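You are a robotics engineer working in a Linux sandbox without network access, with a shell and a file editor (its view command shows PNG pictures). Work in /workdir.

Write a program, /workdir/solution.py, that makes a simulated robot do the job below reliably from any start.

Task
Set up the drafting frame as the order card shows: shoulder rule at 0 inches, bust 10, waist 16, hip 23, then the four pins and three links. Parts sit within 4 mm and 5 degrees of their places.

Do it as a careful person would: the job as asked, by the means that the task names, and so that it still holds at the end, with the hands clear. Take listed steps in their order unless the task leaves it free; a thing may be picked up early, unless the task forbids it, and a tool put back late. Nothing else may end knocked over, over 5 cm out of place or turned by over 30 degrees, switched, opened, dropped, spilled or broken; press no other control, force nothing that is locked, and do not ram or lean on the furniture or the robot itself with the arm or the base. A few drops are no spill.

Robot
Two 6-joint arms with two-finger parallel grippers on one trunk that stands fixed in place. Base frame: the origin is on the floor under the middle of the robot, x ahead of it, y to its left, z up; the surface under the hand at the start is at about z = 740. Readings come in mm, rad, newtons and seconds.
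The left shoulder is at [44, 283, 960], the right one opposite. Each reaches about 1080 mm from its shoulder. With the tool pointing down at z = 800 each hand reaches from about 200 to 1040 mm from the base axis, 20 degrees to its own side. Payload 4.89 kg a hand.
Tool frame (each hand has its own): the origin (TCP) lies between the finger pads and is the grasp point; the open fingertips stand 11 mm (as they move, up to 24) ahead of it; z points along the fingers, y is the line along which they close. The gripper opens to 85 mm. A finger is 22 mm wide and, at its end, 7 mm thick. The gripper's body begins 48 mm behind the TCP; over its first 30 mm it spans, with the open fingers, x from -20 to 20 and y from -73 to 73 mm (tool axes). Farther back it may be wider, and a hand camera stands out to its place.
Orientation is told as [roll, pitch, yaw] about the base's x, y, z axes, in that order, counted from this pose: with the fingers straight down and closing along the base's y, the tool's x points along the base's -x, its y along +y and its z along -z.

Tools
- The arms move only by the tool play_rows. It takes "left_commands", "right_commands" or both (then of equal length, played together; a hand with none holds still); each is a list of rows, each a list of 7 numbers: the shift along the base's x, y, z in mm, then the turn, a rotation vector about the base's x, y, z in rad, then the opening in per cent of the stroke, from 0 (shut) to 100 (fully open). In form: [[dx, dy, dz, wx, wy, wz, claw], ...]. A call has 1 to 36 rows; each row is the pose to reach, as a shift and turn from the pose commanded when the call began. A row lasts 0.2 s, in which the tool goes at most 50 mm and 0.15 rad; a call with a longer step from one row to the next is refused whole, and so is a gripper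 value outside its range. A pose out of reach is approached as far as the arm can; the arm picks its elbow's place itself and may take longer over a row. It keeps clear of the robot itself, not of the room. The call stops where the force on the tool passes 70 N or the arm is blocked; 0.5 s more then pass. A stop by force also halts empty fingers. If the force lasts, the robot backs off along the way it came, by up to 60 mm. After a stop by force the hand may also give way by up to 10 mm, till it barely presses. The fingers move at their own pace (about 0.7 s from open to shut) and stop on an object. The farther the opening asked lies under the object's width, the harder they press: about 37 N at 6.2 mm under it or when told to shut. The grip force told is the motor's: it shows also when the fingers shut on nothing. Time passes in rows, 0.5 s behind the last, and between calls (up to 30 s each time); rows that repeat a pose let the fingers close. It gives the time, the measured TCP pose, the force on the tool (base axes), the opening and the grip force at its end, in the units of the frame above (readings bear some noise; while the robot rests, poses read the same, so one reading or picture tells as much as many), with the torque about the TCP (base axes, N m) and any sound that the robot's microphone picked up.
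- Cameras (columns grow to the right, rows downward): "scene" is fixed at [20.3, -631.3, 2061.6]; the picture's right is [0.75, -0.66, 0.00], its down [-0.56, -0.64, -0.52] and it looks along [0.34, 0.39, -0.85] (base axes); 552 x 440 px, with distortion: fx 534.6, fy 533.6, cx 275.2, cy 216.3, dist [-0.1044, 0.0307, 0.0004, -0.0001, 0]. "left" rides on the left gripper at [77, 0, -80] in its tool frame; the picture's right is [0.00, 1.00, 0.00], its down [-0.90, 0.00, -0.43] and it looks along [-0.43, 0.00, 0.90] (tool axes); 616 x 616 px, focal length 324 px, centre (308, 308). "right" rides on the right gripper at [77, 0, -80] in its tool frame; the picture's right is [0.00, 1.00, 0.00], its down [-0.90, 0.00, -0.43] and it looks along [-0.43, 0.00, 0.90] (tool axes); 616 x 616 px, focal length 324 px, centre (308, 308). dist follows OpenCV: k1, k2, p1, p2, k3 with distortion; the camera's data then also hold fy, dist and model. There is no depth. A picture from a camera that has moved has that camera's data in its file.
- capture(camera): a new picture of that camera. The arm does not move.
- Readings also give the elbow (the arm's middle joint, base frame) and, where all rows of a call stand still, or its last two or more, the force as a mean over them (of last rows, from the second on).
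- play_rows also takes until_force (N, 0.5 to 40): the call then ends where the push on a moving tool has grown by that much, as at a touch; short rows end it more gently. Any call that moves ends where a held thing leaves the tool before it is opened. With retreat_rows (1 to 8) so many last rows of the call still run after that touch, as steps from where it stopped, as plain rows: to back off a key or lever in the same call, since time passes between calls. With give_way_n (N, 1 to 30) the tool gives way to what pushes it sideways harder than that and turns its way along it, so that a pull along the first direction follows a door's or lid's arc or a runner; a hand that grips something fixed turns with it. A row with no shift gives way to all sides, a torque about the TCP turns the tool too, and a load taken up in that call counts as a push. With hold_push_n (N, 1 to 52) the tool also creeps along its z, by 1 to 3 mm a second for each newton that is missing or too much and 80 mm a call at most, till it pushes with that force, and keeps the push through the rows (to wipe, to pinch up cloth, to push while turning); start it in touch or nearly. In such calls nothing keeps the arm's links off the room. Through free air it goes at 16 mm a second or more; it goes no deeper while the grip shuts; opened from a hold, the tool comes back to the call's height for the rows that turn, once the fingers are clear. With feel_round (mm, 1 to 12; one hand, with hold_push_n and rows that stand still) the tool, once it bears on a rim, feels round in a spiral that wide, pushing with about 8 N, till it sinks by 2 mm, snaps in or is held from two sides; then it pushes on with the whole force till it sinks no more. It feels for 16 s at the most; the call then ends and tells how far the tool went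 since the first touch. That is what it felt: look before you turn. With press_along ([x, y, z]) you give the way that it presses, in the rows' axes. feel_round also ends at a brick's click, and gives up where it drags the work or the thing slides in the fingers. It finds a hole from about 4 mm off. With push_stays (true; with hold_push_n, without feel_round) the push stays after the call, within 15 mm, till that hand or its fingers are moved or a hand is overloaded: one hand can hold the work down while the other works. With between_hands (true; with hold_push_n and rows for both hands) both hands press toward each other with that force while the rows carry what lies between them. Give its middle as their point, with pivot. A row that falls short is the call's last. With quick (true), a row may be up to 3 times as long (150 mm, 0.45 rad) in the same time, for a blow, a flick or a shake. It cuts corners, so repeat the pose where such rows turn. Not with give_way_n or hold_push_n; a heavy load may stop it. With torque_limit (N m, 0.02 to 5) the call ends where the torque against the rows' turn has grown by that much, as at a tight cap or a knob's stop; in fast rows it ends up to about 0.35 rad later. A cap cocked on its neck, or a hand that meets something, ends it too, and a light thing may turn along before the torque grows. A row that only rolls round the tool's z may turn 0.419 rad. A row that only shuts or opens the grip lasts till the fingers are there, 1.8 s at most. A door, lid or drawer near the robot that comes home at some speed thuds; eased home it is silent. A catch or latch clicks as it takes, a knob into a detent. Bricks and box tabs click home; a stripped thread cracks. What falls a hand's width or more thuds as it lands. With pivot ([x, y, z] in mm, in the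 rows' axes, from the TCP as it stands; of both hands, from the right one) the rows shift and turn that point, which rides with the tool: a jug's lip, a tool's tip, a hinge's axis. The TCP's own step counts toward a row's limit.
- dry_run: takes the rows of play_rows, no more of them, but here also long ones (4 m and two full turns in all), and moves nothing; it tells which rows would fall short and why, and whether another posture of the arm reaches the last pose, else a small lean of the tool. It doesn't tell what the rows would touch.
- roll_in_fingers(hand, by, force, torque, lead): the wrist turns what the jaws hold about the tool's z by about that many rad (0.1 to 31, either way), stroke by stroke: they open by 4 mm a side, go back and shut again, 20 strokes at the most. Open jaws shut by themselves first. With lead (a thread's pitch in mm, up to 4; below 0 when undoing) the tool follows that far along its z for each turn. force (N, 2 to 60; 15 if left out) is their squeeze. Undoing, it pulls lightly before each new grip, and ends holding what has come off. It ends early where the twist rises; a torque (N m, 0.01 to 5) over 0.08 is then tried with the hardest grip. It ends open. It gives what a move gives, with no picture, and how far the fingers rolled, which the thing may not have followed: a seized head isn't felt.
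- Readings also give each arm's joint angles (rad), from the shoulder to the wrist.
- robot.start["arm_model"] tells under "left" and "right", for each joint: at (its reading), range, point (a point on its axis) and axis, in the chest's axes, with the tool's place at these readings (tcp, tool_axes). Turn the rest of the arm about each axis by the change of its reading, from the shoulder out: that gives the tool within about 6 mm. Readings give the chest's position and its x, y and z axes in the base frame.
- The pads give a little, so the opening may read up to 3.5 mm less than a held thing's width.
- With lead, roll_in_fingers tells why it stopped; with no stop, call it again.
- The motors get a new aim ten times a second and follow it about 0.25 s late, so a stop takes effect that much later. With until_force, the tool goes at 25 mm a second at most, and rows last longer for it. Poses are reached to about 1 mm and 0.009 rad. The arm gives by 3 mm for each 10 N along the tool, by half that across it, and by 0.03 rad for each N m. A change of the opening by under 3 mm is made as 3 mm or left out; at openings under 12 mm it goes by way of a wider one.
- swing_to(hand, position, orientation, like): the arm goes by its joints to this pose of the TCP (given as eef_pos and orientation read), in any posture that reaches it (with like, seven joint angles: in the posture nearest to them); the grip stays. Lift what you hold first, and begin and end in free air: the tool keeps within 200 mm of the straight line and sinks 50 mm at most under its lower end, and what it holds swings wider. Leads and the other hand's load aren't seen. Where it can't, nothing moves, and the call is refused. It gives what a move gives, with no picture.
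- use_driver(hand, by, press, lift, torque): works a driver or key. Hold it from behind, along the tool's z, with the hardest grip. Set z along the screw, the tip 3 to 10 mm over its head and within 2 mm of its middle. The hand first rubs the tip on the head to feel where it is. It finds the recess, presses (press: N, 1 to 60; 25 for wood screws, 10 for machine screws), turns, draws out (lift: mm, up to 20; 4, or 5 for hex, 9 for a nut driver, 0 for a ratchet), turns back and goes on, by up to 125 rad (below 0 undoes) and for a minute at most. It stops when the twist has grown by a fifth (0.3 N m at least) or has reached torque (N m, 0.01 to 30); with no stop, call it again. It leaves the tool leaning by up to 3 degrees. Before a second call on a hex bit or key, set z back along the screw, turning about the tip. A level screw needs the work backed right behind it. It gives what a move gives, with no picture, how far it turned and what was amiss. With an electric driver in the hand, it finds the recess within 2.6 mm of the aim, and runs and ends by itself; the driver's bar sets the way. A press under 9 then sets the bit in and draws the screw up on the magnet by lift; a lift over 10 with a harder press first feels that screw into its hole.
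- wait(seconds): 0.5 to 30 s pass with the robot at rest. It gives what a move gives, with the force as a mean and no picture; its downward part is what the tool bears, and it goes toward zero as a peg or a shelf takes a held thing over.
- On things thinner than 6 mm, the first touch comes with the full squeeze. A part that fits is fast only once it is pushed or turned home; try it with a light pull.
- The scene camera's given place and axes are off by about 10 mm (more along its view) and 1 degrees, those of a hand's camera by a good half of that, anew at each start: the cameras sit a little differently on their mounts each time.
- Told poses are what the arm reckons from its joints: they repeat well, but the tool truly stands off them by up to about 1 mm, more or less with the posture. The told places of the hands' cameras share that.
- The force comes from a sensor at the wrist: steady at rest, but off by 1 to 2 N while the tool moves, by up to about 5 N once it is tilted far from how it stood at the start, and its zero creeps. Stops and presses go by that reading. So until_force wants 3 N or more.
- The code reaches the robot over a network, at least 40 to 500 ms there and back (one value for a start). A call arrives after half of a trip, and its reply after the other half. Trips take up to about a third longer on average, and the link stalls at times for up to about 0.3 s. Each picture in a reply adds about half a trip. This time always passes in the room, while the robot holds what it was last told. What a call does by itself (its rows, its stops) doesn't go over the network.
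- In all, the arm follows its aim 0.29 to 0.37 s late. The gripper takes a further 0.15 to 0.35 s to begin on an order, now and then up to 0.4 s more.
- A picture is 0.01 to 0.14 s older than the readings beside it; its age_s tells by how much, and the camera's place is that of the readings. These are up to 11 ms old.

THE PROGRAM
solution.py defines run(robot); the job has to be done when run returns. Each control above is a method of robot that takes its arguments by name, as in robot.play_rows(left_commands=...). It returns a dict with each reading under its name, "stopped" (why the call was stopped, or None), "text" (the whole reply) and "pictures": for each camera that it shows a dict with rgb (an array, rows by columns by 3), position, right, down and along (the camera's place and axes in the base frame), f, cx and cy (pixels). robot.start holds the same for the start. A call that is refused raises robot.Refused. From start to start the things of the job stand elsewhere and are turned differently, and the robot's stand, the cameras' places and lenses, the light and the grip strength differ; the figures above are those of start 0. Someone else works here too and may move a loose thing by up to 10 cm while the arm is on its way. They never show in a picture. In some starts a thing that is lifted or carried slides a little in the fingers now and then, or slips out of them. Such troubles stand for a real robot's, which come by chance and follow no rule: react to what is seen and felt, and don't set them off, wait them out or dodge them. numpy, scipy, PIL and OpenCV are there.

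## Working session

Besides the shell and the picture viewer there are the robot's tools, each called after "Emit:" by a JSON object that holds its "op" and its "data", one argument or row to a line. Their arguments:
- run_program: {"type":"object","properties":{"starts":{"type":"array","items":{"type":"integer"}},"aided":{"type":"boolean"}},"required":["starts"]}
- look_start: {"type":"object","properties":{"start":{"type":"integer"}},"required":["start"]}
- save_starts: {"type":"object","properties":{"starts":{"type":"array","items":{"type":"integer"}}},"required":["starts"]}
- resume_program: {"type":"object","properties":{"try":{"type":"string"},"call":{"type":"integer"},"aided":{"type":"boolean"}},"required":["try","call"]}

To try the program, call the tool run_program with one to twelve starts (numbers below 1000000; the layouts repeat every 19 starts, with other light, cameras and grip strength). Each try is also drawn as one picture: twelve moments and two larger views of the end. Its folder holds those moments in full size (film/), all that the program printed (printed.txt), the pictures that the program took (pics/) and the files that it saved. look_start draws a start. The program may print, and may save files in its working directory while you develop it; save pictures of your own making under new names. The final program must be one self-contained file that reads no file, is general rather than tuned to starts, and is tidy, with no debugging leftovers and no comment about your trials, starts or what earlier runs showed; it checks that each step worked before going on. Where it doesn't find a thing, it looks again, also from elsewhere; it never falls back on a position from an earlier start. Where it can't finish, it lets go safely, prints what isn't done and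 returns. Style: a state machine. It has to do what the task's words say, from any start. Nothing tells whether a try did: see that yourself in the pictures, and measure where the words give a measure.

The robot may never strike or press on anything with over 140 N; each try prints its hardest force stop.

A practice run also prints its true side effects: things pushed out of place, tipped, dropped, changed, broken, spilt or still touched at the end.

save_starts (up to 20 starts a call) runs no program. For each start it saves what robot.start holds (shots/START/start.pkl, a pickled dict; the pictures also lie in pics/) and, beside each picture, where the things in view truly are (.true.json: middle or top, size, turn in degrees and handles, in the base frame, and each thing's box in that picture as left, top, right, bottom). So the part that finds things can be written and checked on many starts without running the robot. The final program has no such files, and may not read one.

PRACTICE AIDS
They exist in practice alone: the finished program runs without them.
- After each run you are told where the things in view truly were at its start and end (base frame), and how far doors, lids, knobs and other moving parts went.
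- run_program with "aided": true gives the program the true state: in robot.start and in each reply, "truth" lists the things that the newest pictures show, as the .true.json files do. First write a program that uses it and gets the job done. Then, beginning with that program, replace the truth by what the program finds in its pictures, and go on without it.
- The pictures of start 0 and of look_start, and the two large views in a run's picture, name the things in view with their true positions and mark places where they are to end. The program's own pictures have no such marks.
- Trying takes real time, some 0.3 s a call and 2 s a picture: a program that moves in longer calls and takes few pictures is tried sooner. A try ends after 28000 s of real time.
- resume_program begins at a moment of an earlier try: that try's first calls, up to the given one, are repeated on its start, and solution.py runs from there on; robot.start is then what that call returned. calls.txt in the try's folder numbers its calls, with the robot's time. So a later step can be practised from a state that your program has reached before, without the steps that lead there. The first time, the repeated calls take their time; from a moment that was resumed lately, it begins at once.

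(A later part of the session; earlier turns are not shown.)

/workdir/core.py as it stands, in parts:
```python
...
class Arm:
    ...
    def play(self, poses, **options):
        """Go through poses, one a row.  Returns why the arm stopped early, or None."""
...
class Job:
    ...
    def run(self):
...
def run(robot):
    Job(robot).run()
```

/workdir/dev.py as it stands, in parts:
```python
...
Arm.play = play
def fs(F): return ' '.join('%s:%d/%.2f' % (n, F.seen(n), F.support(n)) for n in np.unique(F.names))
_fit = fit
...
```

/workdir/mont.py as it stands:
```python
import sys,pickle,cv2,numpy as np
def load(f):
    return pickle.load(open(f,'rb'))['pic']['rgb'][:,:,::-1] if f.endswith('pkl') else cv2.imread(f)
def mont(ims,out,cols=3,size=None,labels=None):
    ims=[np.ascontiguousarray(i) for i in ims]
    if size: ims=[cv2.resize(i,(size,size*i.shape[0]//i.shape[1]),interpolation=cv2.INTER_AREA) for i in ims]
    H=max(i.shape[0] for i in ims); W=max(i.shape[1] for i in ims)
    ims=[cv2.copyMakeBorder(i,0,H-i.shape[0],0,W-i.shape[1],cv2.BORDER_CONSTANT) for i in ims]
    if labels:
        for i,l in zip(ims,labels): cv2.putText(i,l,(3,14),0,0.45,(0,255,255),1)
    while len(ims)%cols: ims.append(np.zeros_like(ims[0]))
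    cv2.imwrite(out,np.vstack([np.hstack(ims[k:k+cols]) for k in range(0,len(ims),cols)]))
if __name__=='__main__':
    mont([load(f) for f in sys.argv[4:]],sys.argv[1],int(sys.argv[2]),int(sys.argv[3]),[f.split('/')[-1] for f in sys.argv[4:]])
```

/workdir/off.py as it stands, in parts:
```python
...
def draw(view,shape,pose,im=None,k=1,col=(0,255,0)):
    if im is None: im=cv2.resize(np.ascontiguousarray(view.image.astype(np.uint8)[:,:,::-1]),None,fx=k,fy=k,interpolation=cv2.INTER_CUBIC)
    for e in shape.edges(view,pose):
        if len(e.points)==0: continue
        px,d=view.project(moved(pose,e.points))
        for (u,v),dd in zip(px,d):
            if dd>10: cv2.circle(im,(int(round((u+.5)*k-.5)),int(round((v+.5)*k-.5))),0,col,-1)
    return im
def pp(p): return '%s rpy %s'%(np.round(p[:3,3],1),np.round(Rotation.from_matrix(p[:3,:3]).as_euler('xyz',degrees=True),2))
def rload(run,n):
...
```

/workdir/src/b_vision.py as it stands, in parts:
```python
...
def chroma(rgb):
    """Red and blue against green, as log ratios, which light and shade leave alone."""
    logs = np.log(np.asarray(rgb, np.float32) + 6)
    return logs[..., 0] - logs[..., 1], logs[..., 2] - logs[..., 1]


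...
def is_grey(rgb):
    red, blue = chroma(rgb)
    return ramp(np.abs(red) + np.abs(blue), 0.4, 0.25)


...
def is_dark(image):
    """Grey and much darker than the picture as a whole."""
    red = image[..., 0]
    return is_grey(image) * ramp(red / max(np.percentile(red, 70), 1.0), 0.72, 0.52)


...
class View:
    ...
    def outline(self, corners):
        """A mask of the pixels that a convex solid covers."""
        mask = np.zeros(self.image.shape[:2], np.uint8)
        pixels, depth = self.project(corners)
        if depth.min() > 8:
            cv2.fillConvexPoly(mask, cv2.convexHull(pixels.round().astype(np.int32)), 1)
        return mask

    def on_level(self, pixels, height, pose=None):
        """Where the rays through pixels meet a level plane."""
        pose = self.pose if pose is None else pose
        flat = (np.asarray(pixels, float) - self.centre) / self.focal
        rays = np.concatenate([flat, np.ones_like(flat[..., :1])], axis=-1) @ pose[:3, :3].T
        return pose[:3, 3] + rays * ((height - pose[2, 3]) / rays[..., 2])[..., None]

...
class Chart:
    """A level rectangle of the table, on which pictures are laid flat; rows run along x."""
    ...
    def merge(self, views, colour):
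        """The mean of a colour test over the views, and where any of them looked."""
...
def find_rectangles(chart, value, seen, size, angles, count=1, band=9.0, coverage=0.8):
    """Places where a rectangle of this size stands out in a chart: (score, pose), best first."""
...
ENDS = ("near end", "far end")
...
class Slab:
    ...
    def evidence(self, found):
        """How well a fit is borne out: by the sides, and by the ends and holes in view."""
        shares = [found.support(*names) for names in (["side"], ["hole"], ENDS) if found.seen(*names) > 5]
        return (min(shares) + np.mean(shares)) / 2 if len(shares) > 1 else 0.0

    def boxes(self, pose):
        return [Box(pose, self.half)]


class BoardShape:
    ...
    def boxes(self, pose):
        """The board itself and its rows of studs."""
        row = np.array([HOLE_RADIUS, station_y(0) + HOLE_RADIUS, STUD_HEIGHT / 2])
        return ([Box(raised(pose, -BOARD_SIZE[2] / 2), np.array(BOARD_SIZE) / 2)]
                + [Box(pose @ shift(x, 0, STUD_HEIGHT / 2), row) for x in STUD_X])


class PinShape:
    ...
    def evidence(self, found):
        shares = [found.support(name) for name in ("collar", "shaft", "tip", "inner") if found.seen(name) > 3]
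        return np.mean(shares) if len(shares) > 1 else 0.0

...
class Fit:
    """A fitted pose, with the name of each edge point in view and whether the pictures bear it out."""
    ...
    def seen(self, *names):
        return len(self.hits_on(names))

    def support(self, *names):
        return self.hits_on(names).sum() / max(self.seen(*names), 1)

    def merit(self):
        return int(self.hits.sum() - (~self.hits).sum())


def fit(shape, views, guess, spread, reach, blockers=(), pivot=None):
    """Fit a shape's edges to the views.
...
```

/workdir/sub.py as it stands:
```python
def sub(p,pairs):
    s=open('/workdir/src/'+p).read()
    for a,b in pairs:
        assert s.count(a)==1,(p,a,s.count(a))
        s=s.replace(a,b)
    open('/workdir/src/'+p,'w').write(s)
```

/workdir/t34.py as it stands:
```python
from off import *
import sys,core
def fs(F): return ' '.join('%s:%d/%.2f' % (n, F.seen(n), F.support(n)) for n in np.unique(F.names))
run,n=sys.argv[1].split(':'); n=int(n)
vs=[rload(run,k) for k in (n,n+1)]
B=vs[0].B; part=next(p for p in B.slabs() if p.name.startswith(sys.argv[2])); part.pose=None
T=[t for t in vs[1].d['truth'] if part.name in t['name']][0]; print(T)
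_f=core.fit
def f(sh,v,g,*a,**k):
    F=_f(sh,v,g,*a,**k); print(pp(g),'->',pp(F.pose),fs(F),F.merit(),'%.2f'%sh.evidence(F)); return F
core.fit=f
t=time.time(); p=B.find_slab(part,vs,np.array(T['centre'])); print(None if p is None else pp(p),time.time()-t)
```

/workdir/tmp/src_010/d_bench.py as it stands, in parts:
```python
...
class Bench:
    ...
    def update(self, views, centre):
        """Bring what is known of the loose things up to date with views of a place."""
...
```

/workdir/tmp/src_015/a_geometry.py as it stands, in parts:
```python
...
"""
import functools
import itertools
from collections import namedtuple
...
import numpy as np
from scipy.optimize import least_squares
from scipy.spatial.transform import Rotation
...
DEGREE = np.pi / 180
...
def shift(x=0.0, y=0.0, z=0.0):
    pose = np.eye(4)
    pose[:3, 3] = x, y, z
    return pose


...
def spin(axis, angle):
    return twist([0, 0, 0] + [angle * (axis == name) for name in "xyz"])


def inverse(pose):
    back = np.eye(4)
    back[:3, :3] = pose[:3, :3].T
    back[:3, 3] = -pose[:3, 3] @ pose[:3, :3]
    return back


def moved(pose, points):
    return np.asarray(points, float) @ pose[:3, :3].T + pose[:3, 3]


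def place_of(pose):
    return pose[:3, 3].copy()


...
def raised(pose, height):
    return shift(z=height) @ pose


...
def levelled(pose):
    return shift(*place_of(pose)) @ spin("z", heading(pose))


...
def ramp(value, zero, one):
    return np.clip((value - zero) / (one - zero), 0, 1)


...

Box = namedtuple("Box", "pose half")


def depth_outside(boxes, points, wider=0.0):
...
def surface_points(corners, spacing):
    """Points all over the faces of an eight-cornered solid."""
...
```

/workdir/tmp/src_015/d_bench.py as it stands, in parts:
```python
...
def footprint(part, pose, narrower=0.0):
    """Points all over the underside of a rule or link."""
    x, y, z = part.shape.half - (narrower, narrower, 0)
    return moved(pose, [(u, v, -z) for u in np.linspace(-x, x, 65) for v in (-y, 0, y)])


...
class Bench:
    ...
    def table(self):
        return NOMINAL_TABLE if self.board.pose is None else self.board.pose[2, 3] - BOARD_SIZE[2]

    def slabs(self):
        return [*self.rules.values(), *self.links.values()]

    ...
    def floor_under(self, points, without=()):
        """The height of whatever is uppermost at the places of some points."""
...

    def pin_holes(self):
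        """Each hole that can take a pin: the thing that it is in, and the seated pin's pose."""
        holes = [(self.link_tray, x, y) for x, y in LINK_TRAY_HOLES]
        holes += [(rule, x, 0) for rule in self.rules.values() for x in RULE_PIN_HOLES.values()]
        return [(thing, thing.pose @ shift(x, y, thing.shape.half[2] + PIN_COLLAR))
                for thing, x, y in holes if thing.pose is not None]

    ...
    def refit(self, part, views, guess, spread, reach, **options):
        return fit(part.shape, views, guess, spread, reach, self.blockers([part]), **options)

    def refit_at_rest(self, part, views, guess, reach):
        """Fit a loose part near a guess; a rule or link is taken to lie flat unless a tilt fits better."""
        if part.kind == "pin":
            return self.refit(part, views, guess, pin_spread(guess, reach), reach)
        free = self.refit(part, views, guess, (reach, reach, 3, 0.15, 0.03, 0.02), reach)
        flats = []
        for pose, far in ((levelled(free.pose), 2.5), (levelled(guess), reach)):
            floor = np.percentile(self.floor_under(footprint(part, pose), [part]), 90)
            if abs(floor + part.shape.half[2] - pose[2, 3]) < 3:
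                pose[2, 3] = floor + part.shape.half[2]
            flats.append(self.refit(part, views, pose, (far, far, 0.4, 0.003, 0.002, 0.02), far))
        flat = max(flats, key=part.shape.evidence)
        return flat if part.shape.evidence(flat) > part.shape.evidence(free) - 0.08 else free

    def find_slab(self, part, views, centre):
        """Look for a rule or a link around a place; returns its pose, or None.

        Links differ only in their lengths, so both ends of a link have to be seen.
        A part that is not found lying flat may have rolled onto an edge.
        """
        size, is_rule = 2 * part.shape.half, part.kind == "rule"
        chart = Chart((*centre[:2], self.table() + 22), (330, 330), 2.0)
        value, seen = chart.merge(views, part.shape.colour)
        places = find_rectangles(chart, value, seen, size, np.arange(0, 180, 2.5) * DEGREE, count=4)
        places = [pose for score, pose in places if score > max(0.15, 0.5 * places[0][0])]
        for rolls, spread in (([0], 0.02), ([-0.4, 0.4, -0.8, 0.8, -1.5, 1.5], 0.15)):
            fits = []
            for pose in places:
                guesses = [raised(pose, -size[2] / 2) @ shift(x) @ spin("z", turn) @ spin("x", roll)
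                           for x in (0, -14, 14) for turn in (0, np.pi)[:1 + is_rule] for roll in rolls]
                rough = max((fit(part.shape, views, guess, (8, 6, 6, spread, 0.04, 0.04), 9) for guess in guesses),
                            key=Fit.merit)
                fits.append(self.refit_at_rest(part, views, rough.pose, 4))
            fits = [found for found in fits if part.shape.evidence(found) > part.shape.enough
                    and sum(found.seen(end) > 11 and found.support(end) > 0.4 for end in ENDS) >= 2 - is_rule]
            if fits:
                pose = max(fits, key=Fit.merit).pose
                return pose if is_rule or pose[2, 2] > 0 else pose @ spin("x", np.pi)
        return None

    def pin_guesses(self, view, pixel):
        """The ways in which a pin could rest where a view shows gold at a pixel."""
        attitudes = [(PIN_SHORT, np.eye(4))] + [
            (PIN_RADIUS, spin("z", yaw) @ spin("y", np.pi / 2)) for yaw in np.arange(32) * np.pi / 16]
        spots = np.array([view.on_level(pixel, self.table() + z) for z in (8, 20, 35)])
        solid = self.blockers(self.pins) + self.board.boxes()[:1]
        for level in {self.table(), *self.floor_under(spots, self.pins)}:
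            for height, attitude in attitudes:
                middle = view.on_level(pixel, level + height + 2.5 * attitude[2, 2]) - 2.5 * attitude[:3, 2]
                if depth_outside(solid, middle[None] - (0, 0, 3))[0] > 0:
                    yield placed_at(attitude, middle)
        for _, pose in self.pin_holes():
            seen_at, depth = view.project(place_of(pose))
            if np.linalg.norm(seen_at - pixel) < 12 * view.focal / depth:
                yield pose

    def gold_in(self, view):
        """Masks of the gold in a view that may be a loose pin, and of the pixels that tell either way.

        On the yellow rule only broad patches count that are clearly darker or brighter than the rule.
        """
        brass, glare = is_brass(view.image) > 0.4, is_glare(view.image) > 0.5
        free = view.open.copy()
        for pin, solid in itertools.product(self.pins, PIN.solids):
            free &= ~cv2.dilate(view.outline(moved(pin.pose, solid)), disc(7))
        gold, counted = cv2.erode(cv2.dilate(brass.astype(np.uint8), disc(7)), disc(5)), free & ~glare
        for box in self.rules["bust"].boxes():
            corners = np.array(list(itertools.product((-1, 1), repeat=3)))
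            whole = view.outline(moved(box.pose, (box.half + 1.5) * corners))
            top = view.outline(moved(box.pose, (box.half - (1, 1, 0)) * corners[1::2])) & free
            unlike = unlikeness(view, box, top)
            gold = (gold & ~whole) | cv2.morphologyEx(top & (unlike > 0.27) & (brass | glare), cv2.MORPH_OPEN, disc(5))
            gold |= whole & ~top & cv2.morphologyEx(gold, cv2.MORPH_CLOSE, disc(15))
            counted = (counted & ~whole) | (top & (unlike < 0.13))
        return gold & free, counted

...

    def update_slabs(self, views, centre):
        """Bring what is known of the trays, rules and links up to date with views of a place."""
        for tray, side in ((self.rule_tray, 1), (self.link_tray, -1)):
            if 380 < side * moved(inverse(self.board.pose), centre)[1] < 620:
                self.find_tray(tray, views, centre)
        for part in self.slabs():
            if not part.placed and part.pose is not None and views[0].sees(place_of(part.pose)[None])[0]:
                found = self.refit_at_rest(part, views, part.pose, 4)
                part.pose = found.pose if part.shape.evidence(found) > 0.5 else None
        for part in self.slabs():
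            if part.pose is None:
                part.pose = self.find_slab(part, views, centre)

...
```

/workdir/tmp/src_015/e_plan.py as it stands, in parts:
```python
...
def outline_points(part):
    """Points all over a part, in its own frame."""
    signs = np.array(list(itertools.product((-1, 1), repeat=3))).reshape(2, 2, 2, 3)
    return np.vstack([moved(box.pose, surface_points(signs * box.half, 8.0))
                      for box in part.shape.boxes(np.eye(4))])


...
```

```bash
cd /workdir && cat > tmp/e1.py <<'EOF'
from sub import sub
sub('a_geometry.py',[("from scipy.optimize import least_squares","from scipy.optimize import least_squares, linprog")])
sub('b_vision.py',[('''    """Grey and much darker than the picture as a whole."""
    red = image[..., 0]
    return is_grey(image) * ramp(red / max(np.percentile(red, 70), 1.0), 0.72, 0.52)
''','''    """Without a tint, and much darker than the bright parts of the picture."""
    red = image[..., 0]
    return ramp(np.hypot(*chroma(image)), 0.3, 0.15) * ramp(red / max(np.percentile(red, 90), 1.0), 0.72, 0.56)
''')])
sub('d_bench.py',[('''    def pin_holes(self):''','''    def settled(self, part, pose):
        """How a rule or link would come to rest if it were lowered at a pose: with its middle as low as can be."""
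        pose = levelled(pose)
        points = footprint(part, pose, narrower=1.5)
        plane = np.column_stack([moved(inverse(pose), points)[:, :2], np.ones(len(points))])
        along, across, height = linprog((0, 0, 1), -plane, -self.floor_under(points, [part]), bounds=(None, None)).x
        return (raised(pose, height + part.shape.half[2] - pose[2, 3])
                @ spin("y", -np.arctan(along)) @ spin("x", np.arctan(across)))

    def pin_holes(self):'''),
('''        """Fit a loose part near a guess; a rule or link is taken to lie flat unless a tilt fits better."""''',
'''        """Fit a loose part near a guess.

        A rule or link is taken to lie as it would settle, or else flat, unless another pose fits much better.
        """'''),
('''        flats = []
        for pose, far in ((levelled(free.pose), 2.5), (levelled(guess), reach)):
            floor = np.percentile(self.floor_under(footprint(part, pose), [part]), 90)
            if abs(floor + part.shape.half[2] - pose[2, 3]) < 3:
                pose[2, 3] = floor + part.shape.half[2]
            flats.append(self.refit(part, views, pose, (far, far, 0.4, 0.003, 0.002, 0.02), far))
        flat = max(flats, key=part.shape.evidence)
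        return flat if part.shape.evidence(flat) > part.shape.evidence(free) - 0.08 else free
''','''        fits = [(0.0, free)]
        for pose, far in ((free.pose, 2.5), (guess, reach)):
            for bonus, rest in ((0.1, self.settled(part, pose)), (0.05, levelled(pose))):
                if abs(rest[2, 3] - pose[2, 3]) < 8:
                    fits.append((bonus, self.refit(part, views, rest, (far, far, 0.4, 0.003, 0.002, 0.02), far)))
        return max(fits, key=lambda item: item[0] + part.shape.evidence(item[1]))[1]
'''),
('''    def find_slab(self, part, views, centre):''','''    def find_slab(self, part, views, centre, fallen):'''),
('''        A part that is not found lying flat may have rolled onto an edge.''','''        A fallen part that is not found lying on its face may have rolled onto an edge.'''),
('''        for rolls, spread in (([0], 0.02), ([-0.4, 0.4, -0.8, 0.8, -1.5, 1.5], 0.15)):
            fits = []
            for pose in places:
                guesses = [raised(pose, -size[2] / 2) @ shift(x) @ spin("z", turn) @ spin("x", roll)
                           for x in (0, -14, 14) for turn in (0, np.pi)[:1 + is_rule] for roll in rolls]
''','''        for rolls, spread in (([0], 0.02), ([-0.4, 0.4, -0.8, 0.8, -1.5, 1.5], 0.15))[:1 + fallen]:
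            fits = []
            for pose in places:
                poses = [raised(pose, -size[2] / 2) @ shift(x) @ spin("z", turn)
                         for x in (0, -14, 14) for turn in (0, np.pi)[:1 + is_rule]]
                guesses = [guess @ spin("x", roll) for guess in poses for roll in rolls]
                guesses += [self.settled(part, guess) for guess in poses if rolls == [0]]
'''),
('''    def update_slabs(self, views, centre):
        """Bring what is known of the trays, rules and links up to date with views of a place."""''',
'''    def update_slabs(self, views, centre, sought, fallen=None):
        """Bring what is known of the trays, rules and links up to date with views of a place."""'''),
('''        for part in self.slabs():
            if part.pose is None:
                part.pose = self.find_slab(part, views, centre)
''','''        for part in sorted(sought, key=lambda part: part is fallen):
            if part.pose is None:
                part.pose = self.find_slab(part, views, centre, part is fallen)
''')])
EOF
PYTHONPATH=. python3 tmp/e1.py && python3 build.py && cat > t21.py <<'EOF'
# slab finding benchmark over saved FIND pairs
import os; os.environ['OMP_NUM_THREADS']=os.environ['OPENBLAS_NUM_THREADS']='1'
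from off import *
import sys,re
from multiprocessing import Pool
cv2.setNumThreads(1)
KIND=os.environ.get('KIND','')
def one(run):
    txt=open(run+'/printed.txt').read(); out=[]; seen=set()
    for m in re.finditer(r'FIND ([a-z ]+) t=\d+\n((?:(?:.*play.*\n)*   \[view \d+ \w+\]\n   \[view \d+ \w+\]\n(?:    update.*\n(?:      .*\n)*)+)+)',txt):
      ns=list(map(int,re.findall(r'view (\d+)',m.group(2))))[:6]
      if KIND and (KIND=='rule')!=('rule' in m.group(1)): continue
      for i in range(0,len(ns),2):
        vs=[rload(run,n) for n in ns[i:i+2]]; B=vs[0].B
        if vs[0].d['truth'] is None: continue
        a,b=[v.on_level(v.centre+(0,-87),B.table()+15) for v in vs]; centre=(a+b)/2
        key=(m.group(1).split()[1],tuple(np.round(centre[:2]/40)),str([np.round(np.array(t['centre'])/10) for t in vs[0].d['truth'] if t['name'].endswith('link' if 'rule' not in m.group(1) else 'rule')]))
        if key in seen: continue
        seen.add(key)
        sought=list((B.rules if 'rule' in m.group(1) else B.links).values())
        fallen=next((p for p in sought if p.name==m.group(1)),None)
        for p in sought:
            if not p.placed: p.pose=None
        t=time.time(); B.update_slabs(vs,centre,sought,fallen); s=''
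        for p in sought:
            if p.placed: continue
            T=[t for v in vs for t in v.d['truth'] if p.name in t['name']]
            near=T and np.linalg.norm(np.array(T[0]['centre'][:2])-centre[:2])<150
            if p.pose is not None:
                e=np.linalg.norm(place_of(p.pose)-T[0]['centre']) if T else 99
                tl=np.degrees(np.arccos(min(1,abs(p.pose[2,2]))))-(min(T[0]['tilt'],180-T[0]['tilt']) if T else 0)
                if e>4.5 or abs(tl)>2: s+=p.name[:2]+'!!%.0f/%.0f,'%(e,tl)
            elif near: s+=p.name[:2]+'MISS%s,'%('*' if p is fallen else '')
        out.append('%s[%s]'%(ns[i],s) if s else '.')
    return run[5:]+' '+' '.join(out)
for r in Pool(2).imap(one,sorted(sum((glob.glob('runs/'+a+'*') for a in sys.argv[1:]),[]))): print(r,flush=True)
EOF
time KIND=link python3 t21.py 016 2>&1 | cut -c1-900
```

```text
016_start100 . 80[loMISS,meMISS,] . . 99[lo!!1/-4,]
016_start101 . . . . . . .
016_start102 
016_start103 52[loMISS,] . . .
016_start104 . . . . . . . . . . . 186[lo!!1/8,] . . . 198[me!!837/50,] 208[lo!!5/-4,] . 212[lo!!1/3,] . . 247[shMISS*,] . 251[shMISS*,] 279[shMISS*,] 281[sh!!497/66,] . . . .
016_start105 . . . .
016_start106 . . . 107[me!!677/0,] . . . . . . .
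016_start107 . . 96[meMISS,] . . . . . . 156[shMISS*,] 158[sh!!335/59,] 160[shMISS*,] . . . . .
real	2m38.641s
user	5m12.359s
sys	0m1.510s
```

```bash
cd /workdir && RAW=1 python3 show.py 016_start100 4 390 80 99 016_start103:52 016_start104:186 016_start104:208 016_start104:212 016_start104:247 016_start104:279 016_start106:107 016_start107:96 016_start107:156 016_start107:188
```

```text
(no output)
```

View /workdir/tmp/m.png

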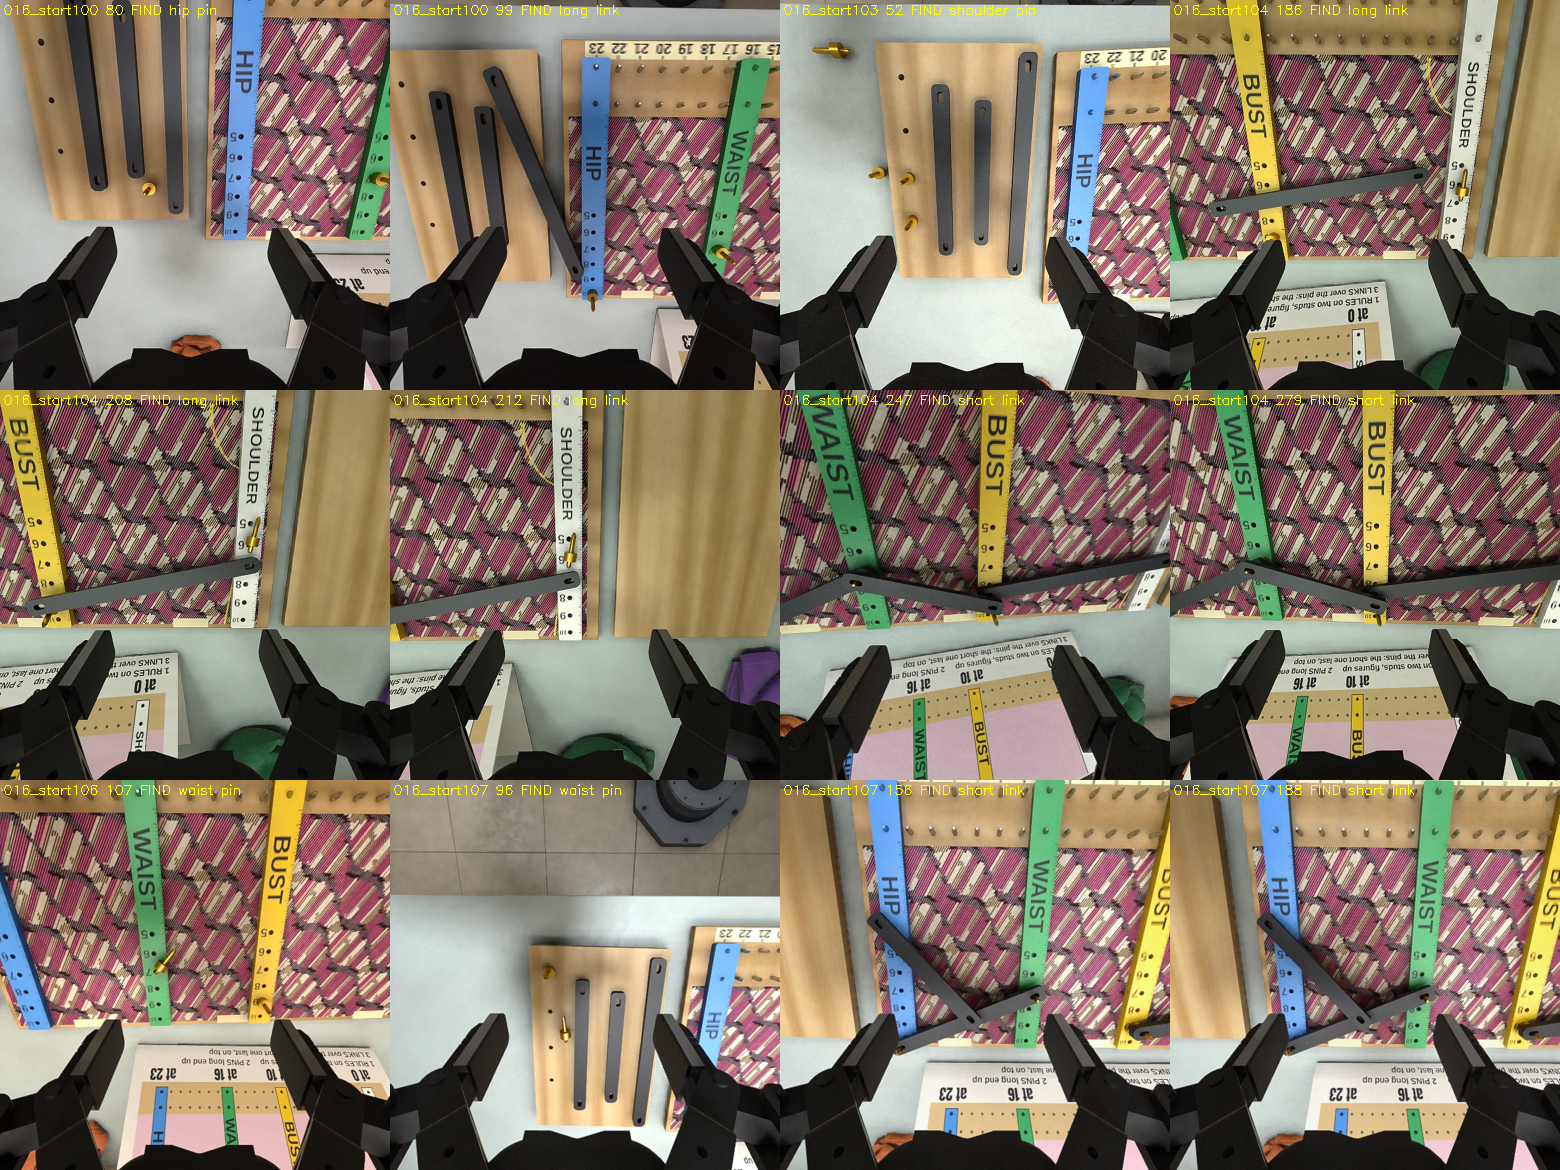

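```bash
cd /workdir && sed -i 's/np.array(T\[.centre.\]))/np.array(T["centre"]),len(sys.argv)>3)/' t34.py && python3 t34.py 016_start103:52 long | cut -c1-230 | head -60;  python3 t34.py 016_start107:156 short | cut -c1-230 | head -60
```

```text
{'name': 'long link', 'centre': [650.0, -425.0, 760.0], 'size': [287.0, 20.0, 9.0], 'yaw': 0.0, 'tilt': 0, 'foot_top_z': [756.0, 765.0]}
[ 652.  -425.   758.4] rpy [0. 0. 0.] -> [ 647.2 -426.5  765. ] rpy [ 0.44 -5.01 -1.13] far end:46/0.33 near end:23/0.83 side:314/0.73 141 0.55
[ 638.  -425.   758.4] rpy [0. 0. 0.] -> [ 638.8 -426.   762.7] rpy [-0.58 -0.18 -0.1 ] far end:46/0.11 near end:23/0.04 side:308/0.98 239 0.31
[ 666.  -425.   758.4] rpy [0. 0. 0.] -> [ 661.8 -426.5  765. ] rpy [ 0.33 -3.72 -0.86] far end:46/0.07 near end:23/0.09 side:324/0.68 59 0.22
[ 652.  -425.   745.4] rpy [0. 0. 0.] -> [ 650.3 -425.8  762.3] rpy [-0.55 -0.08 -0.03] far end:46/0.87 near end:23/0.96 side:316/1.00 371 0.92
[ 638.  -425.   745.4] rpy [0. 0. 0.] -> [ 650.8 -424.6  756.3] rpy [-1.44  2.97  0.58] far end:46/0.30 near end:23/1.00 side:317/0.60 70 0.55
[ 666.  -425.   745.4] rpy [0. 0. 0.] -> [ 671.7 -424.9  757.8] rpy [-0.76  4.89  1.03] far end:46/0.17 near end:23/0.22 side:329/0.65 54 0.30
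[ 650.3 -425.8  762.3] rpy [-0.55 -0.08 -0.03] -> [ 650.3 -425.8  762.3] rpy [-1.3  -0.08 -0.03] far end:46/0.87 near end:23/0.96 side:316/1.00 369 0.92
[ 650.3 -425.8  762.3] rpy [ 0.    0.   -0.03] -> [ 650.3 -425.8  762.3] rpy [-0.02 -0.02 -0.01] far end:46/0.87 near end:23/1.00 side:316/1.00 373 0.93
[ 650.3 -425.8  762.3] rpy [ 0.    0.   -0.03] -> [ 650.3 -425.8  762.3] rpy [-0.02 -0.02 -0.01] far end:46/0.87 near end:23/1.00 side:316/1.00 373 0.93
[ 620.  -525.   758.4] rpy [0. 0. 0.] -> [ 617.  -525.3  762.3] rpy [ 0.31  0.09 -0.03] far end:46/0.98 near end:23/0.00 side:294/0.86 233 0.70
[ 606.  -525.   758.4] rpy [0. 0. 0.] -> [ 608.5 -525.3  762.4] rpy [ 0.27  0.1  -0.03] far end:46/0.35 near end:23/0.39 side:288/0.84 177 0.48
[ 634.  -525.   758.4] rpy [0. 0. 0.] -> [ 636.9 -525.3  762.3] rpy [ 0.27  0.01 -0.02] far end:46/0.15 near end:23/0.00 side:307/0.83 146 0.28
[ 620.  -525.   745.4] rpy [0. 0. 0.] -> [ 617.  -525.3  762.3] rpy [ 0.31  0.08 -0.03] far end:46/0.98 near end:23/0.00 side:294/0.86 233 0.70
[ 606.  -525.   745.4] rpy [0. 0. 0.] -> [ 608.6 -525.3  762.4] rpy [ 0.26  0.12 -0.03] far end:46/0.35 near end:23/0.39 side:288/0.84 177 0.48
[ 634.  -525.   745.4] rpy [0. 0. 0.] -> [ 625.2 -525.3  762.3] rpy [ 0.26  0.02 -0.01] far end:46/0.20 near end:23/0.04 side:299/0.85 160 0.32
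[ 617.  -525.3  762.3] rpy [ 0.31  0.09 -0.03] -> [ 617.  -525.3  762.3] rpy [ 0.57  0.09 -0.03] far end:46/0.98 near end:23/0.00 side:294/0.86 231 0.70
[ 617.  -525.3  762.3] rpy [ 0.    0.   -0.03] -> [ 617.  -525.3  762.3] rpy [ 0.01  0.03 -0.03] far end:46/0.96 near end:23/0.00 side:294/0.86 231 0.69
[ 617.  -525.3  762.3] rpy [ 0.    0.   -0.03] -> [ 617.  -525.3  762.3] rpy [ 0.02  0.03 -0.03] far end:46/0.98 near end:23/0.00 side:294/0.86 233 0.70
[ 602.  -475.   758.4] rpy [0. 0. 0.] -> [ 600.8 -475.5  762.5] rpy [0.73 0.19 0.02] far end:46/0.98 near end:14/0.21 side:281/0.79 197 0.79
[ 588.  -475.   758.4] rpy [0. 0. 0.] -> [ 592.7 -475.5  762.5] rpy [ 0.67  0.05 -0.03] far end:46/0.35 near end:7/0.00 side:272/0.77 127 0.42
[ 616.  -475.   758.4] rpy [0. 0. 0.] -> [ 608.4 -475.5  762.4] rpy [ 0.55 -0.04 -0.04] far end:46/0.28 near end:23/0.39 side:288/0.77 129 0.43
[ 602.  -475.   770.4] rpy [0. 0. 0.] -> [ 600.8 -475.6  762.6] rpy [0.68 0.21 0.03] far end:46/0.98 near end:14/0.21 side:281/0.79 197 0.79
[ 588.  -475.   770.4] rpy [0. 0. 0.] -> [ 592.6 -475.5  762.5] rpy [ 0.51  0.03 -0.04] far end:46/0.35 near end:7/0.00 side:271/0.77 126 0.42
[ 616.  -475.   770.4] rpy [0. 0. 0.] -> [ 608.5 -475.5  762.5] rpy [ 0.49  0.02 -0.03] far end:46/0.28 near end:23/0.39 side:288/0.77 129 0.43
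[ 600.8 -475.5  762.5] rpy [0.73 0.19 0.02] -> [ 600.8 -475.3  762.1] rpy [4.04 0.14 0.  ] far end:46/1.00 near end:14/0.14 side:282/0.78 196 0.79
[ 600.8 -475.3  762.1] rpy [0. 0. 0.] -> [ 600.7 -475.6  762.4] rpy [ 0.03  0.03 -0.  ] far end:46/0.98 near end:14/0.21 side:281/0.79 197 0.79
[ 600.8 -475.5  770.4] rpy [0.   0.   0.02] -> [ 600.2 -475.7  771.2] rpy [ 0.03 -0.08 -0.02] far end:46/0.24 near end:8/0.00 side:276/0.59 16 0.30
[ 600.8 -475.5  762.5] rpy [0.   0.   0.02] -> [ 600.7 -475.6  762.5] rpy [ 0.02  0.04 -0.01] far end:46/0.96 near end:14/0.21 side:281/0.79 195 0.78
[ 650.3 -425.8  762.3] rpy [-0.02 -0.02 -0.01] 1.4399688243865967
{'name': 'short link', 'centre': [769.0, -202.0, 779.0], 'size': [189.0, 20.0, 9.0], 'yaw': 43.0, 'tilt': 7, 'foot_top_z': [764.0, 794.0]}
[ 619.  -290.   757.9] rpy [0. 0. 0.] -> [ 609.2 -300.6  742.1] rpy [ 0.42 -2.36  0.53] far end:32/0.06 side:100/0.83 38 0.25
[ 605.  -290.   757.9] rpy [0. 0. 0.] -> [ 605.5 -300.6  742. ] rpy [ 0.35 -2.05  0.4 ] far end:32/0.03 side:93/0.86 37 0.24
[ 633.  -290.   757.9] rpy [0. 0. 0.] -> [ 647.1 -297.8  748. ] rpy [ 0.81 -7.31  3.28] far end:46/0.02 near end:23/0.00 side:144/0.84 31 0.22
[ 619.  -290.   751.9] rpy [39.47  0.    0.  ] -> [ 621.3 -273.2  792.5] rpy [33.67 -4.92  1.93] far end:32/0.09 side:87/0.91 45 0.30
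[ 605.  -290.   751.9] rpy [39.47  0.    0.  ] -> [ 604.8 -273.9  790.8] rpy [33.89 -4.93  1.93] far end:23/0.17 side:77/0.88 44 0.35
[ 633.  -290.   751.9] rpy [39.47  0.    0.  ] -> [ 627.  -293.4  760.7] rpy [39.56 -1.73 -0.23] far end:42/0.05 side:112/0.46 -48 0.15
[ 621.3 -273.2  792.5] rpy [33.67 -4.92  1.93] -> [ 623.3 -273.1  792.5] rpy [31.34 -5.58  2.32] far end:32/0.06 side:89/0.90 43 0.27
[ 623.3 -273.1  792.5] rpy [0.   0.   2.32] -> [ 623.  -274.1  792.6] rpy [-0.    0.    2.73] far end:32/0.09 side:87/0.29 -63 0.14
[ 621.3 -273.2  792.5] rpy [0.   0.   1.93] -> [ 622.9 -274.4  792.5] rpy [0.   0.   2.31] far end:32/0.06 side:87/0.32 -59 0.13
[ 852.5 -169.1  757.9] rpy [  0.    0.  112.5] -> [ 847.7 -169.   769.1] rpy [ -1.64  -0.22 113.62] far end:46/0.00 near end:36/0.56 side:233/0.70 53 0.36
[ 857.8 -182.   757.9] rpy [  0.    0.  112.5] -> [ 850.2 -176.9  771. ] rpy [ -0.45  -4.6  115.82] far end:46/0.00 near end:32/0.34 side:231/0.69 31 0.28
[ 847.1 -156.2  757.9] rpy [  0.    0.  112.5] -> [ 842.1 -154.7  768. ] rpy [ -1.25   1.26 113.1 ] far end:46/0.13 near end:46/0.20 side:236/0.66 12 0.29
[ 852.5 -169.1  788.9] rpy [ 58.74   0.   112.5 ] -> [ 843.1 -164.9  789.4] rpy [ 61.63  -3.67 114.99] far end:46/0.41 near end:45/0.71 side:233/0.23 -114 0.31
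[ 857.8 -182.   788.9] rpy [ 58.74   0.   112.5 ] -> [ 851.6 -182.6  786.6] rpy [ 60.39   0.08 113.32] far end:46/0.33 near end:25/0.20 side:223/0.44 -56 0.32
[ 847.1 -156.2  788.9] rpy [ 58.74  -0.   112.5 ] -> [ 839.6 -155.3  787.3] rpy [ 61.24  -1.01 114.03] far end:46/0.26 near end:46/0.67 side:236/0.48 -16 0.47
[ 847.7 -169.   769.1] rpy [ -1.64  -0.22 113.62] -> [ 848.4 -168.7  767.4] rpy [  0.62   0.04 112.77] side:77/0.60 15 0.00
[ 848.4 -168.7  767.4] rpy [  0.     0.   112.77] -> [ 847.8 -168.9  767.4] rpy [ -0.     0.   113.48] side:49/0.76 25 0.00
[ 847.7 -169.   769.1] rpy [  0.     0.   113.62] -> [ 847.1 -169.3  769.1] rpy [ -0.     0.   113.42] side:58/0.81 36 0.00
[ 735.2 -234.3  757.9] rpy [ 0.  0. 50.] -> [ 740.6 -225.5  772.2] rpy [ 0.21  7.26 46.46] far end:46/0.22 near end:23/0.04 side:211/0.42 -80 0.23
[ 726.2 -245.   757.9] rpy [ 0.  0. 50.] -> [ 730.9 -237.6  771.7] rpy [ 0.61  4.07 46.85] far end:46/0.04 near end:23/0.17 side:202/0.44 -83 0.17
[ 744.2 -223.5  757.9] rpy [ 0.  0. 50.] -> [ 743.9 -222.1  772. ] rpy [ 0.19  6.98 46.37] far end:46/0.30 near end:23/0.26 side:213/0.44 -54 0.33
[ 735.2 -234.3  768.9] rpy [ 0.  0. 50.] -> [ 739.1 -227.5  774.3] rpy [ 0.29  8.37 46.69] far end:46/0.28 near end:23/0.13 side:208/0.43 -67 0.28
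[ 726.2 -245.   768.9] rpy [ 0.  0. 50.] -> [ 727.2 -241.   779.6] rpy [ 0.22 -3.49 44.06] far end:46/0.00 near end:23/0.17 side:196/0.49 -63 0.17
[ 744.2 -223.5  768.3] rpy [-3.74  5.47 50.  ] -> [ 743.9 -222.   772.3] rpy [-3.92  7.29 46.39] far end:46/0.35 near end:23/0.26 side:213/0.46 -42 0.35
[ 743.9 -222.   772.3] rpy [-3.92  7.29 46.39] -> [ 744.2 -223.1  770.5] rpy [ 8.96  5.42 47.  ] far end:46/0.35 near end:23/0.26 side:215/0.48 -32 0.36
[ 744.2 -223.1  768.3] rpy [-3.74  5.47 47.  ] -> [ 744.6 -222.4  768.5] rpy [-3.72  5.46 47.16] far end:46/0.30 near end:23/0.22 side:216/0.44 -55 0.32
[ 744.2 -223.1  770.5] rpy [ 0.  0. 47.] -> [ 743.  -224.5  770.2] rpy [ 0.01  0.02 45.89] far end:46/0.11 near end:23/0.09 side:214/0.46 -73 0.19
[ 743.9 -222.   768.1] rpy [-5.31  5.18 46.39] -> [ 744.5 -222.5  768.4] rpy [-5.23  5.26 47.14] far end:46/0.30 near end:23/0.22 side:216/0.44 -57 0.32
[ 743.9 -222.   772.3] rpy [ 0.    0.   46.39] -> [ 743.  -224.9  771.8] rpy [ 0.01 -0.04 45.95] far end:46/0.13 near end:23/0.09 side:214/0.34 -123 0.17
[ 805.1 -135.   757.9] rpy [ 0.  0. 85.] -> [ 806.6 -133.5  748.3] rpy [-0.03 -1.77 85.38] far end:46/0.33 near end:46/0.67 side:236/0.24 -122 0.31
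[ 803.8 -148.9  757.9] rpy [ 0.  0. 85.] -> [ 803.9 -150.   753.7] rpy [ 0.   -2.99 86.32] far end:46/0.13 near end:46/0.39 side:236/0.23 -172 0.24
[ 806.3 -121.   757.9] rpy [ 0.  0. 85.] -> [ 806.3 -123.5  763.1] rpy [-0.11 -0.79 86.36] far end:46/0.24 near end:46/0.46 side:232/0.24 -150 0.26
[ 805.1 -135.   784.7] rpy [-17.72  -9.66  85.  ] -> [ 805.6 -135.   783.2] rpy [-17.92 -18.32  84.68] far end:14/0.36 near end:46/0.65 side:223/0.21 -121 0.30
[ 803.8 -148.9  783.6] rpy [-14.24  -7.7   85.  ] -> [ 804.6 -152.   778.1] rpy [-13.85 -11.56  84.41] far end:46/0.17 near end:46/0.28 side:236/0.19 -198 0.20
[ 806.3 -121.   786. ] rpy [-23.29 -14.16  85.  ] -> [ 806.1 -123.   775.2] rpy [-23.09 -15.93  84.09] far end:9/0.56 near end:46/0.46 side:222/0.18 -143 0.26
[ 805.6 -135.   783.2] rpy [-17.92 -18.32  84.68] -> [ 805.8 -135.6  783.5] rpy [-23.64 -19.06  84.71] far end:14/0.36 near end:43/0.70 side:223/0.22 -110 0.32
[ 805.8 -135.6  785.3] rpy [-14.65  -8.71  84.71] -> [ 806.  -134.6  785.4] rpy [-14.66  -8.69  84.81] far end:17/0.18 near end:46/0.43 side:227/0.16 -170 0.21
[ 805.8 -135.6  783.5] rpy [ 0.    0.   84.71] -> [ 805.3 -134.4  783.8] rpy [ 0.   -0.06 84.67] far end:34/0.21 near end:46/0.35 side:215/0.18 -173 0.20
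[ 805.6 -135.   784.9] rpy [-16.39  -9.78  84.68] -> [ 805.6 -134.4  785. ] rpy [-16.13 -10.2   83.23] far end:16/0.25 near end:46/0.43 side:226/0.19 -154 0.24
[ 805.6 -135.   783.2] rpy [ 0.    0.   84.68] -> [ 805.3 -134.3  783.5] rpy [-0.   -0.03 84.69] far end:34/0.12 near end:46/0.37 side:215/0.21 -163 0.22
None 1.5278873443603516
```

```bash
cd /workdir && cat > tmp/e2.py <<'EOF'
from sub import sub
import re
s=open('src/d_bench.py').read()
a=s.index('    def find_slab('); b=s.index('    def pin_guesses(')
s=s[:a]+'''    def slab_places(self, part, views, centre, height):
        """Where the views show a strip of a part's colour and size, at a height above the table."""
        size = 2 * part.shape.half
        chart = Chart((*centre[:2], self.table() + height), (330, 330), 2.0)
        value, seen = chart.merge(views, part.shape.colour)
        places = find_rectangles(chart, value, seen, size, np.arange(0, 180, 2.5) * DEGREE, count=4)
        return [raised(pose, -size[2] / 2) for score, pose in places if score > max(0.15, 0.5 * places[0][0])]

    def find_slab(self, part, views, centre, fallen):
        """Look for a rule or a link around a place; returns its pose, or None.

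        A fallen part may lie high up on others, or may have rolled onto an edge.
        Links differ only in their lengths, so both ends have to be seen while another link is missing.
        """
        others = [link for link in self.links.values() if link is not part and part.kind == "link"]
        views = [view.without([box for link in others for box in link.boxes()]) for view in views]
        ends_needed = 1 + any(link.pose is None for link in others)
        places = [pose for height in (20, 33, 46)[:1 + 2 * fallen]
                  for pose in self.slab_places(part, views, centre, height)]
        turns = (0, np.pi) if part.kind == "rule" else (0,)
        for rolls, spread in (([0], 0.02), ([-0.4, 0.4, -0.8, 0.8, -1.5, 1.5], 0.15))[:1 + fallen]:
            fits = []
            for pose in places:
                guesses = [pose @ spin("x", roll) for roll in rolls] + [self.settled(part, pose)]
                rough = max((fit(part.shape, views, guess, (0.1, 6, 6, spread, 0.04, 0.04), 9) for guess in guesses),
                            key=Fit.merit)
                rough = max((fit(part.shape, views, rough.pose @ shift(x) @ spin("z", turn),
                                 (6, 3, 3, spread, 0.02, 0.02), 6) for x in range(-40, 41, 8) for turn in turns),
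                            key=Fit.merit)
                fits.append(self.refit_at_rest(part, views, rough.pose, 4))
            fits = [found for found in fits if part.shape.evidence(found) > part.shape.enough
                    and sum(found.seen(end) > 11 and found.support(end) > 0.4 for end in ENDS) >= ends_needed]
            if fits:
                pose = max(fits, key=Fit.merit).pose
                self.ev = (rolls != [0], part.shape.evidence(max(fits, key=Fit.merit)), max(fits, key=Fit.merit).merit())
                part.ev = self.ev
                return pose if part.kind == "rule" or pose[2, 2] > 0 else pose @ spin("x", np.pi)
        return None

'''+s[b:]
open('src/d_bench.py','w').write(s)
sub('b_vision.py',[('''    def on_level(self, pixels''','''    def without(self, boxes):
        """The same view with some boxes masked out."""
        view = copy.copy(self)
        for box in boxes:
            view.open = view.open & ~self.outline(moved(box.pose, (box.half + 1.5) * CORNERS))
        return view

    def on_level(self, pixels''')])
sub('a_geometry.py',[("import functools\n","import copy\nimport functools\n"),('''Box = namedtuple("Box", "pose half")
''','''Box = namedtuple("Box", "pose half")
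CORNERS = np.array(list(itertools.product((-1, 1), repeat=3)))
''')])
sub('d_bench.py',[('''            corners = np.array(list(itertools.product((-1, 1), repeat=3)))
''',''),("(box.half + 1.5) * corners))","(box.half + 1.5) * CORNERS))"),("* corners[1::2]","* CORNERS[1::2]")])
sub('e_plan.py',[('''    signs = np.array(list(itertools.product((-1, 1), repeat=3))).reshape(2, 2, 2, 3)
    return np.vstack([moved(box.pose, surface_points(signs * box.half, 8.0))''','''    return np.vstack([moved(box.pose, surface_points(CORNERS.reshape(2, 2, 2, 3) * box.half, 8.0))''')])
EOF
PYTHONPATH=. python3 tmp/e2.py && python3 build.py && python3 - <<'EOF'
s=open('/workdir/t21.py').read()
s=s.replace("s+=p.name[:2]+'!!%.0f/%.0f,'%(e,tl)","s+=p.name[:2]+'!!%.0f/%.0f(%d %.2f %d),'%(e,tl,*p.ev)\n                elif p.ev[1]<0.72 or p.ev[0]: s+=p.name[:2]+'(%d %.2f %d),'%p.ev")
open('/workdir/t21.py','w').write(s)
EOF
time KIND=link python3 t21.py 016 2>&1 | cut -c1-900
```

```text
016_start100 . 80[loMISS,meMISS,] . . 99[lo!!1/-4(0 0.84 265),]
016_start101 . . . . . . 122[meMISS,]
016_start102 
016_start103 . . . .
016_start104 . . . . . . . . . . . 186[lo!!1/8(0 0.96 399),me!!840/50(0 0.63 71),] 189[me!!834/50(0 0.59 64),] . . 198[sh!!793/53(0 0.51 2),] 208[lo!!5/-4(1 0.69 200),] 210[lo!!612/-4(1 0.58 84),] 212[lo!!1/3(0 0.90 311),] . . 247[sh!!252/46(0 0.55 31),] 249[sh!!419/7(0 0.71 61),] 251[sh!!331/-1(0 0.75 43),] 279[sh!!151/87(1 0.55 95),] 281[sh!!422/-1(0 0.61 52),] . . . .
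016_start105 . . . .
016_start106 . . . . . . . . . . .
016_start107 . . 96[meMISS,] . . . . 150[sh!!933/0(0 0.57 19),] . . 158[sh!!6/-7(0 0.84 84),] . 220[sh!!1170/81(1 0.56 97),] . 275[sh!!15/5(0 0.93 109),] . .
real	4m11.862s
user	8m15.631s
sys	0m1.763s
```

```bash
cd /workdir && cat > t39.py <<'EOF'
# draw find_slab results: run:n:name ...
from off import *
import sys
ims=[]
def fs(F): return ' '.join('%s:%d/%.2f' % (n, F.seen(n), F.support(n)) for n in np.unique(F.names))
for a in sys.argv[1:]:
    run,n,name=a.split(':'); vs=[rload(run,int(n)+k) for k in (0,1)]; B=vs[0].B
    p,q=[v.on_level(v.centre+(0,-87),B.table()+15) for v in vs]; centre=(p+q)/2
    sought=list((B.rules if name in B.rules else B.links).values()); part=next(x for x in sought if x.name.startswith(name))
    for x in sought:
        if not x.placed: x.pose=None
    B.update_slabs(vs,centre,sought,part if vs[0].d['step']==part.name else None)
    print(a,None if part.pose is None else pp(part.pose),[(t['centre'],t['yaw'],t['tilt']) for t in vs[0].d['truth'] if t['name']==part.name])
    for v in vs:
        im=np.ascontiguousarray(v.rgb[:,:,::-1])
        if part.pose is not None:
            ov=draw(v,part.shape,part.pose,np.zeros_like(im)); ov=cv2.dilate(ov,np.ones((2,2),np.uint8)); im[ov.any(-1)]=(0,255,0)
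        im=cv2.resize(im,(390,390),interpolation=cv2.INTER_AREA); cv2.putText(im,a,(3,14),0,.45,(0,255,255),1); ims.append(im)
mont(ims,'tmp/m.png',4)
EOF
python3 t39.py 016_start104:186:medium 016_start104:249:short 016_start104:251:short 016_start104:208:long 016_start107:158:short 016_start107:275:short 016_start107:96:medium 016_start101:122:medium
```

```text
016_start104:186:medium [817.7 361.9 735.9] rpy [-49.62   1.15   0.73] [([750.0, -475.0, 760.0], 0.0, 0)]
016_start104:249:short [ 546.2 -288.   762.4] rpy [ 3.29  6.96 93.72] [([872.0, -25.0, 787.0], -107.0, 1)]
016_start104:251:short [738.8 278.1 777.4] rpy [-0.03 -0.03 -0.03] [([872.0, -25.0, 787.0], -107.0, 1)]
016_start104:208:long [872.8 173.5 781.4] rpy [ -0.02   0.03 101.28] [([873.0, 177.0, 778.0], 100.0, 4)]
016_start107:158:short [ 766.2 -203.3  774.3] rpy [-0.01  0.   44.69] [([769.0, -202.0, 779.0], 43.0, 7)]
016_start107:275:short [ 766.7 -209.7  766.7] rpy [-7.12  9.73 38.73] [([769.0, -202.0, 779.0], 43.0, 7)]
016_start107:96:medium None [([721.0, -433.0, 760.0], -1.0, 0)]
016_start101:122:medium None [([700.0, -574.0, 760.0], 0.0, 0)]
```

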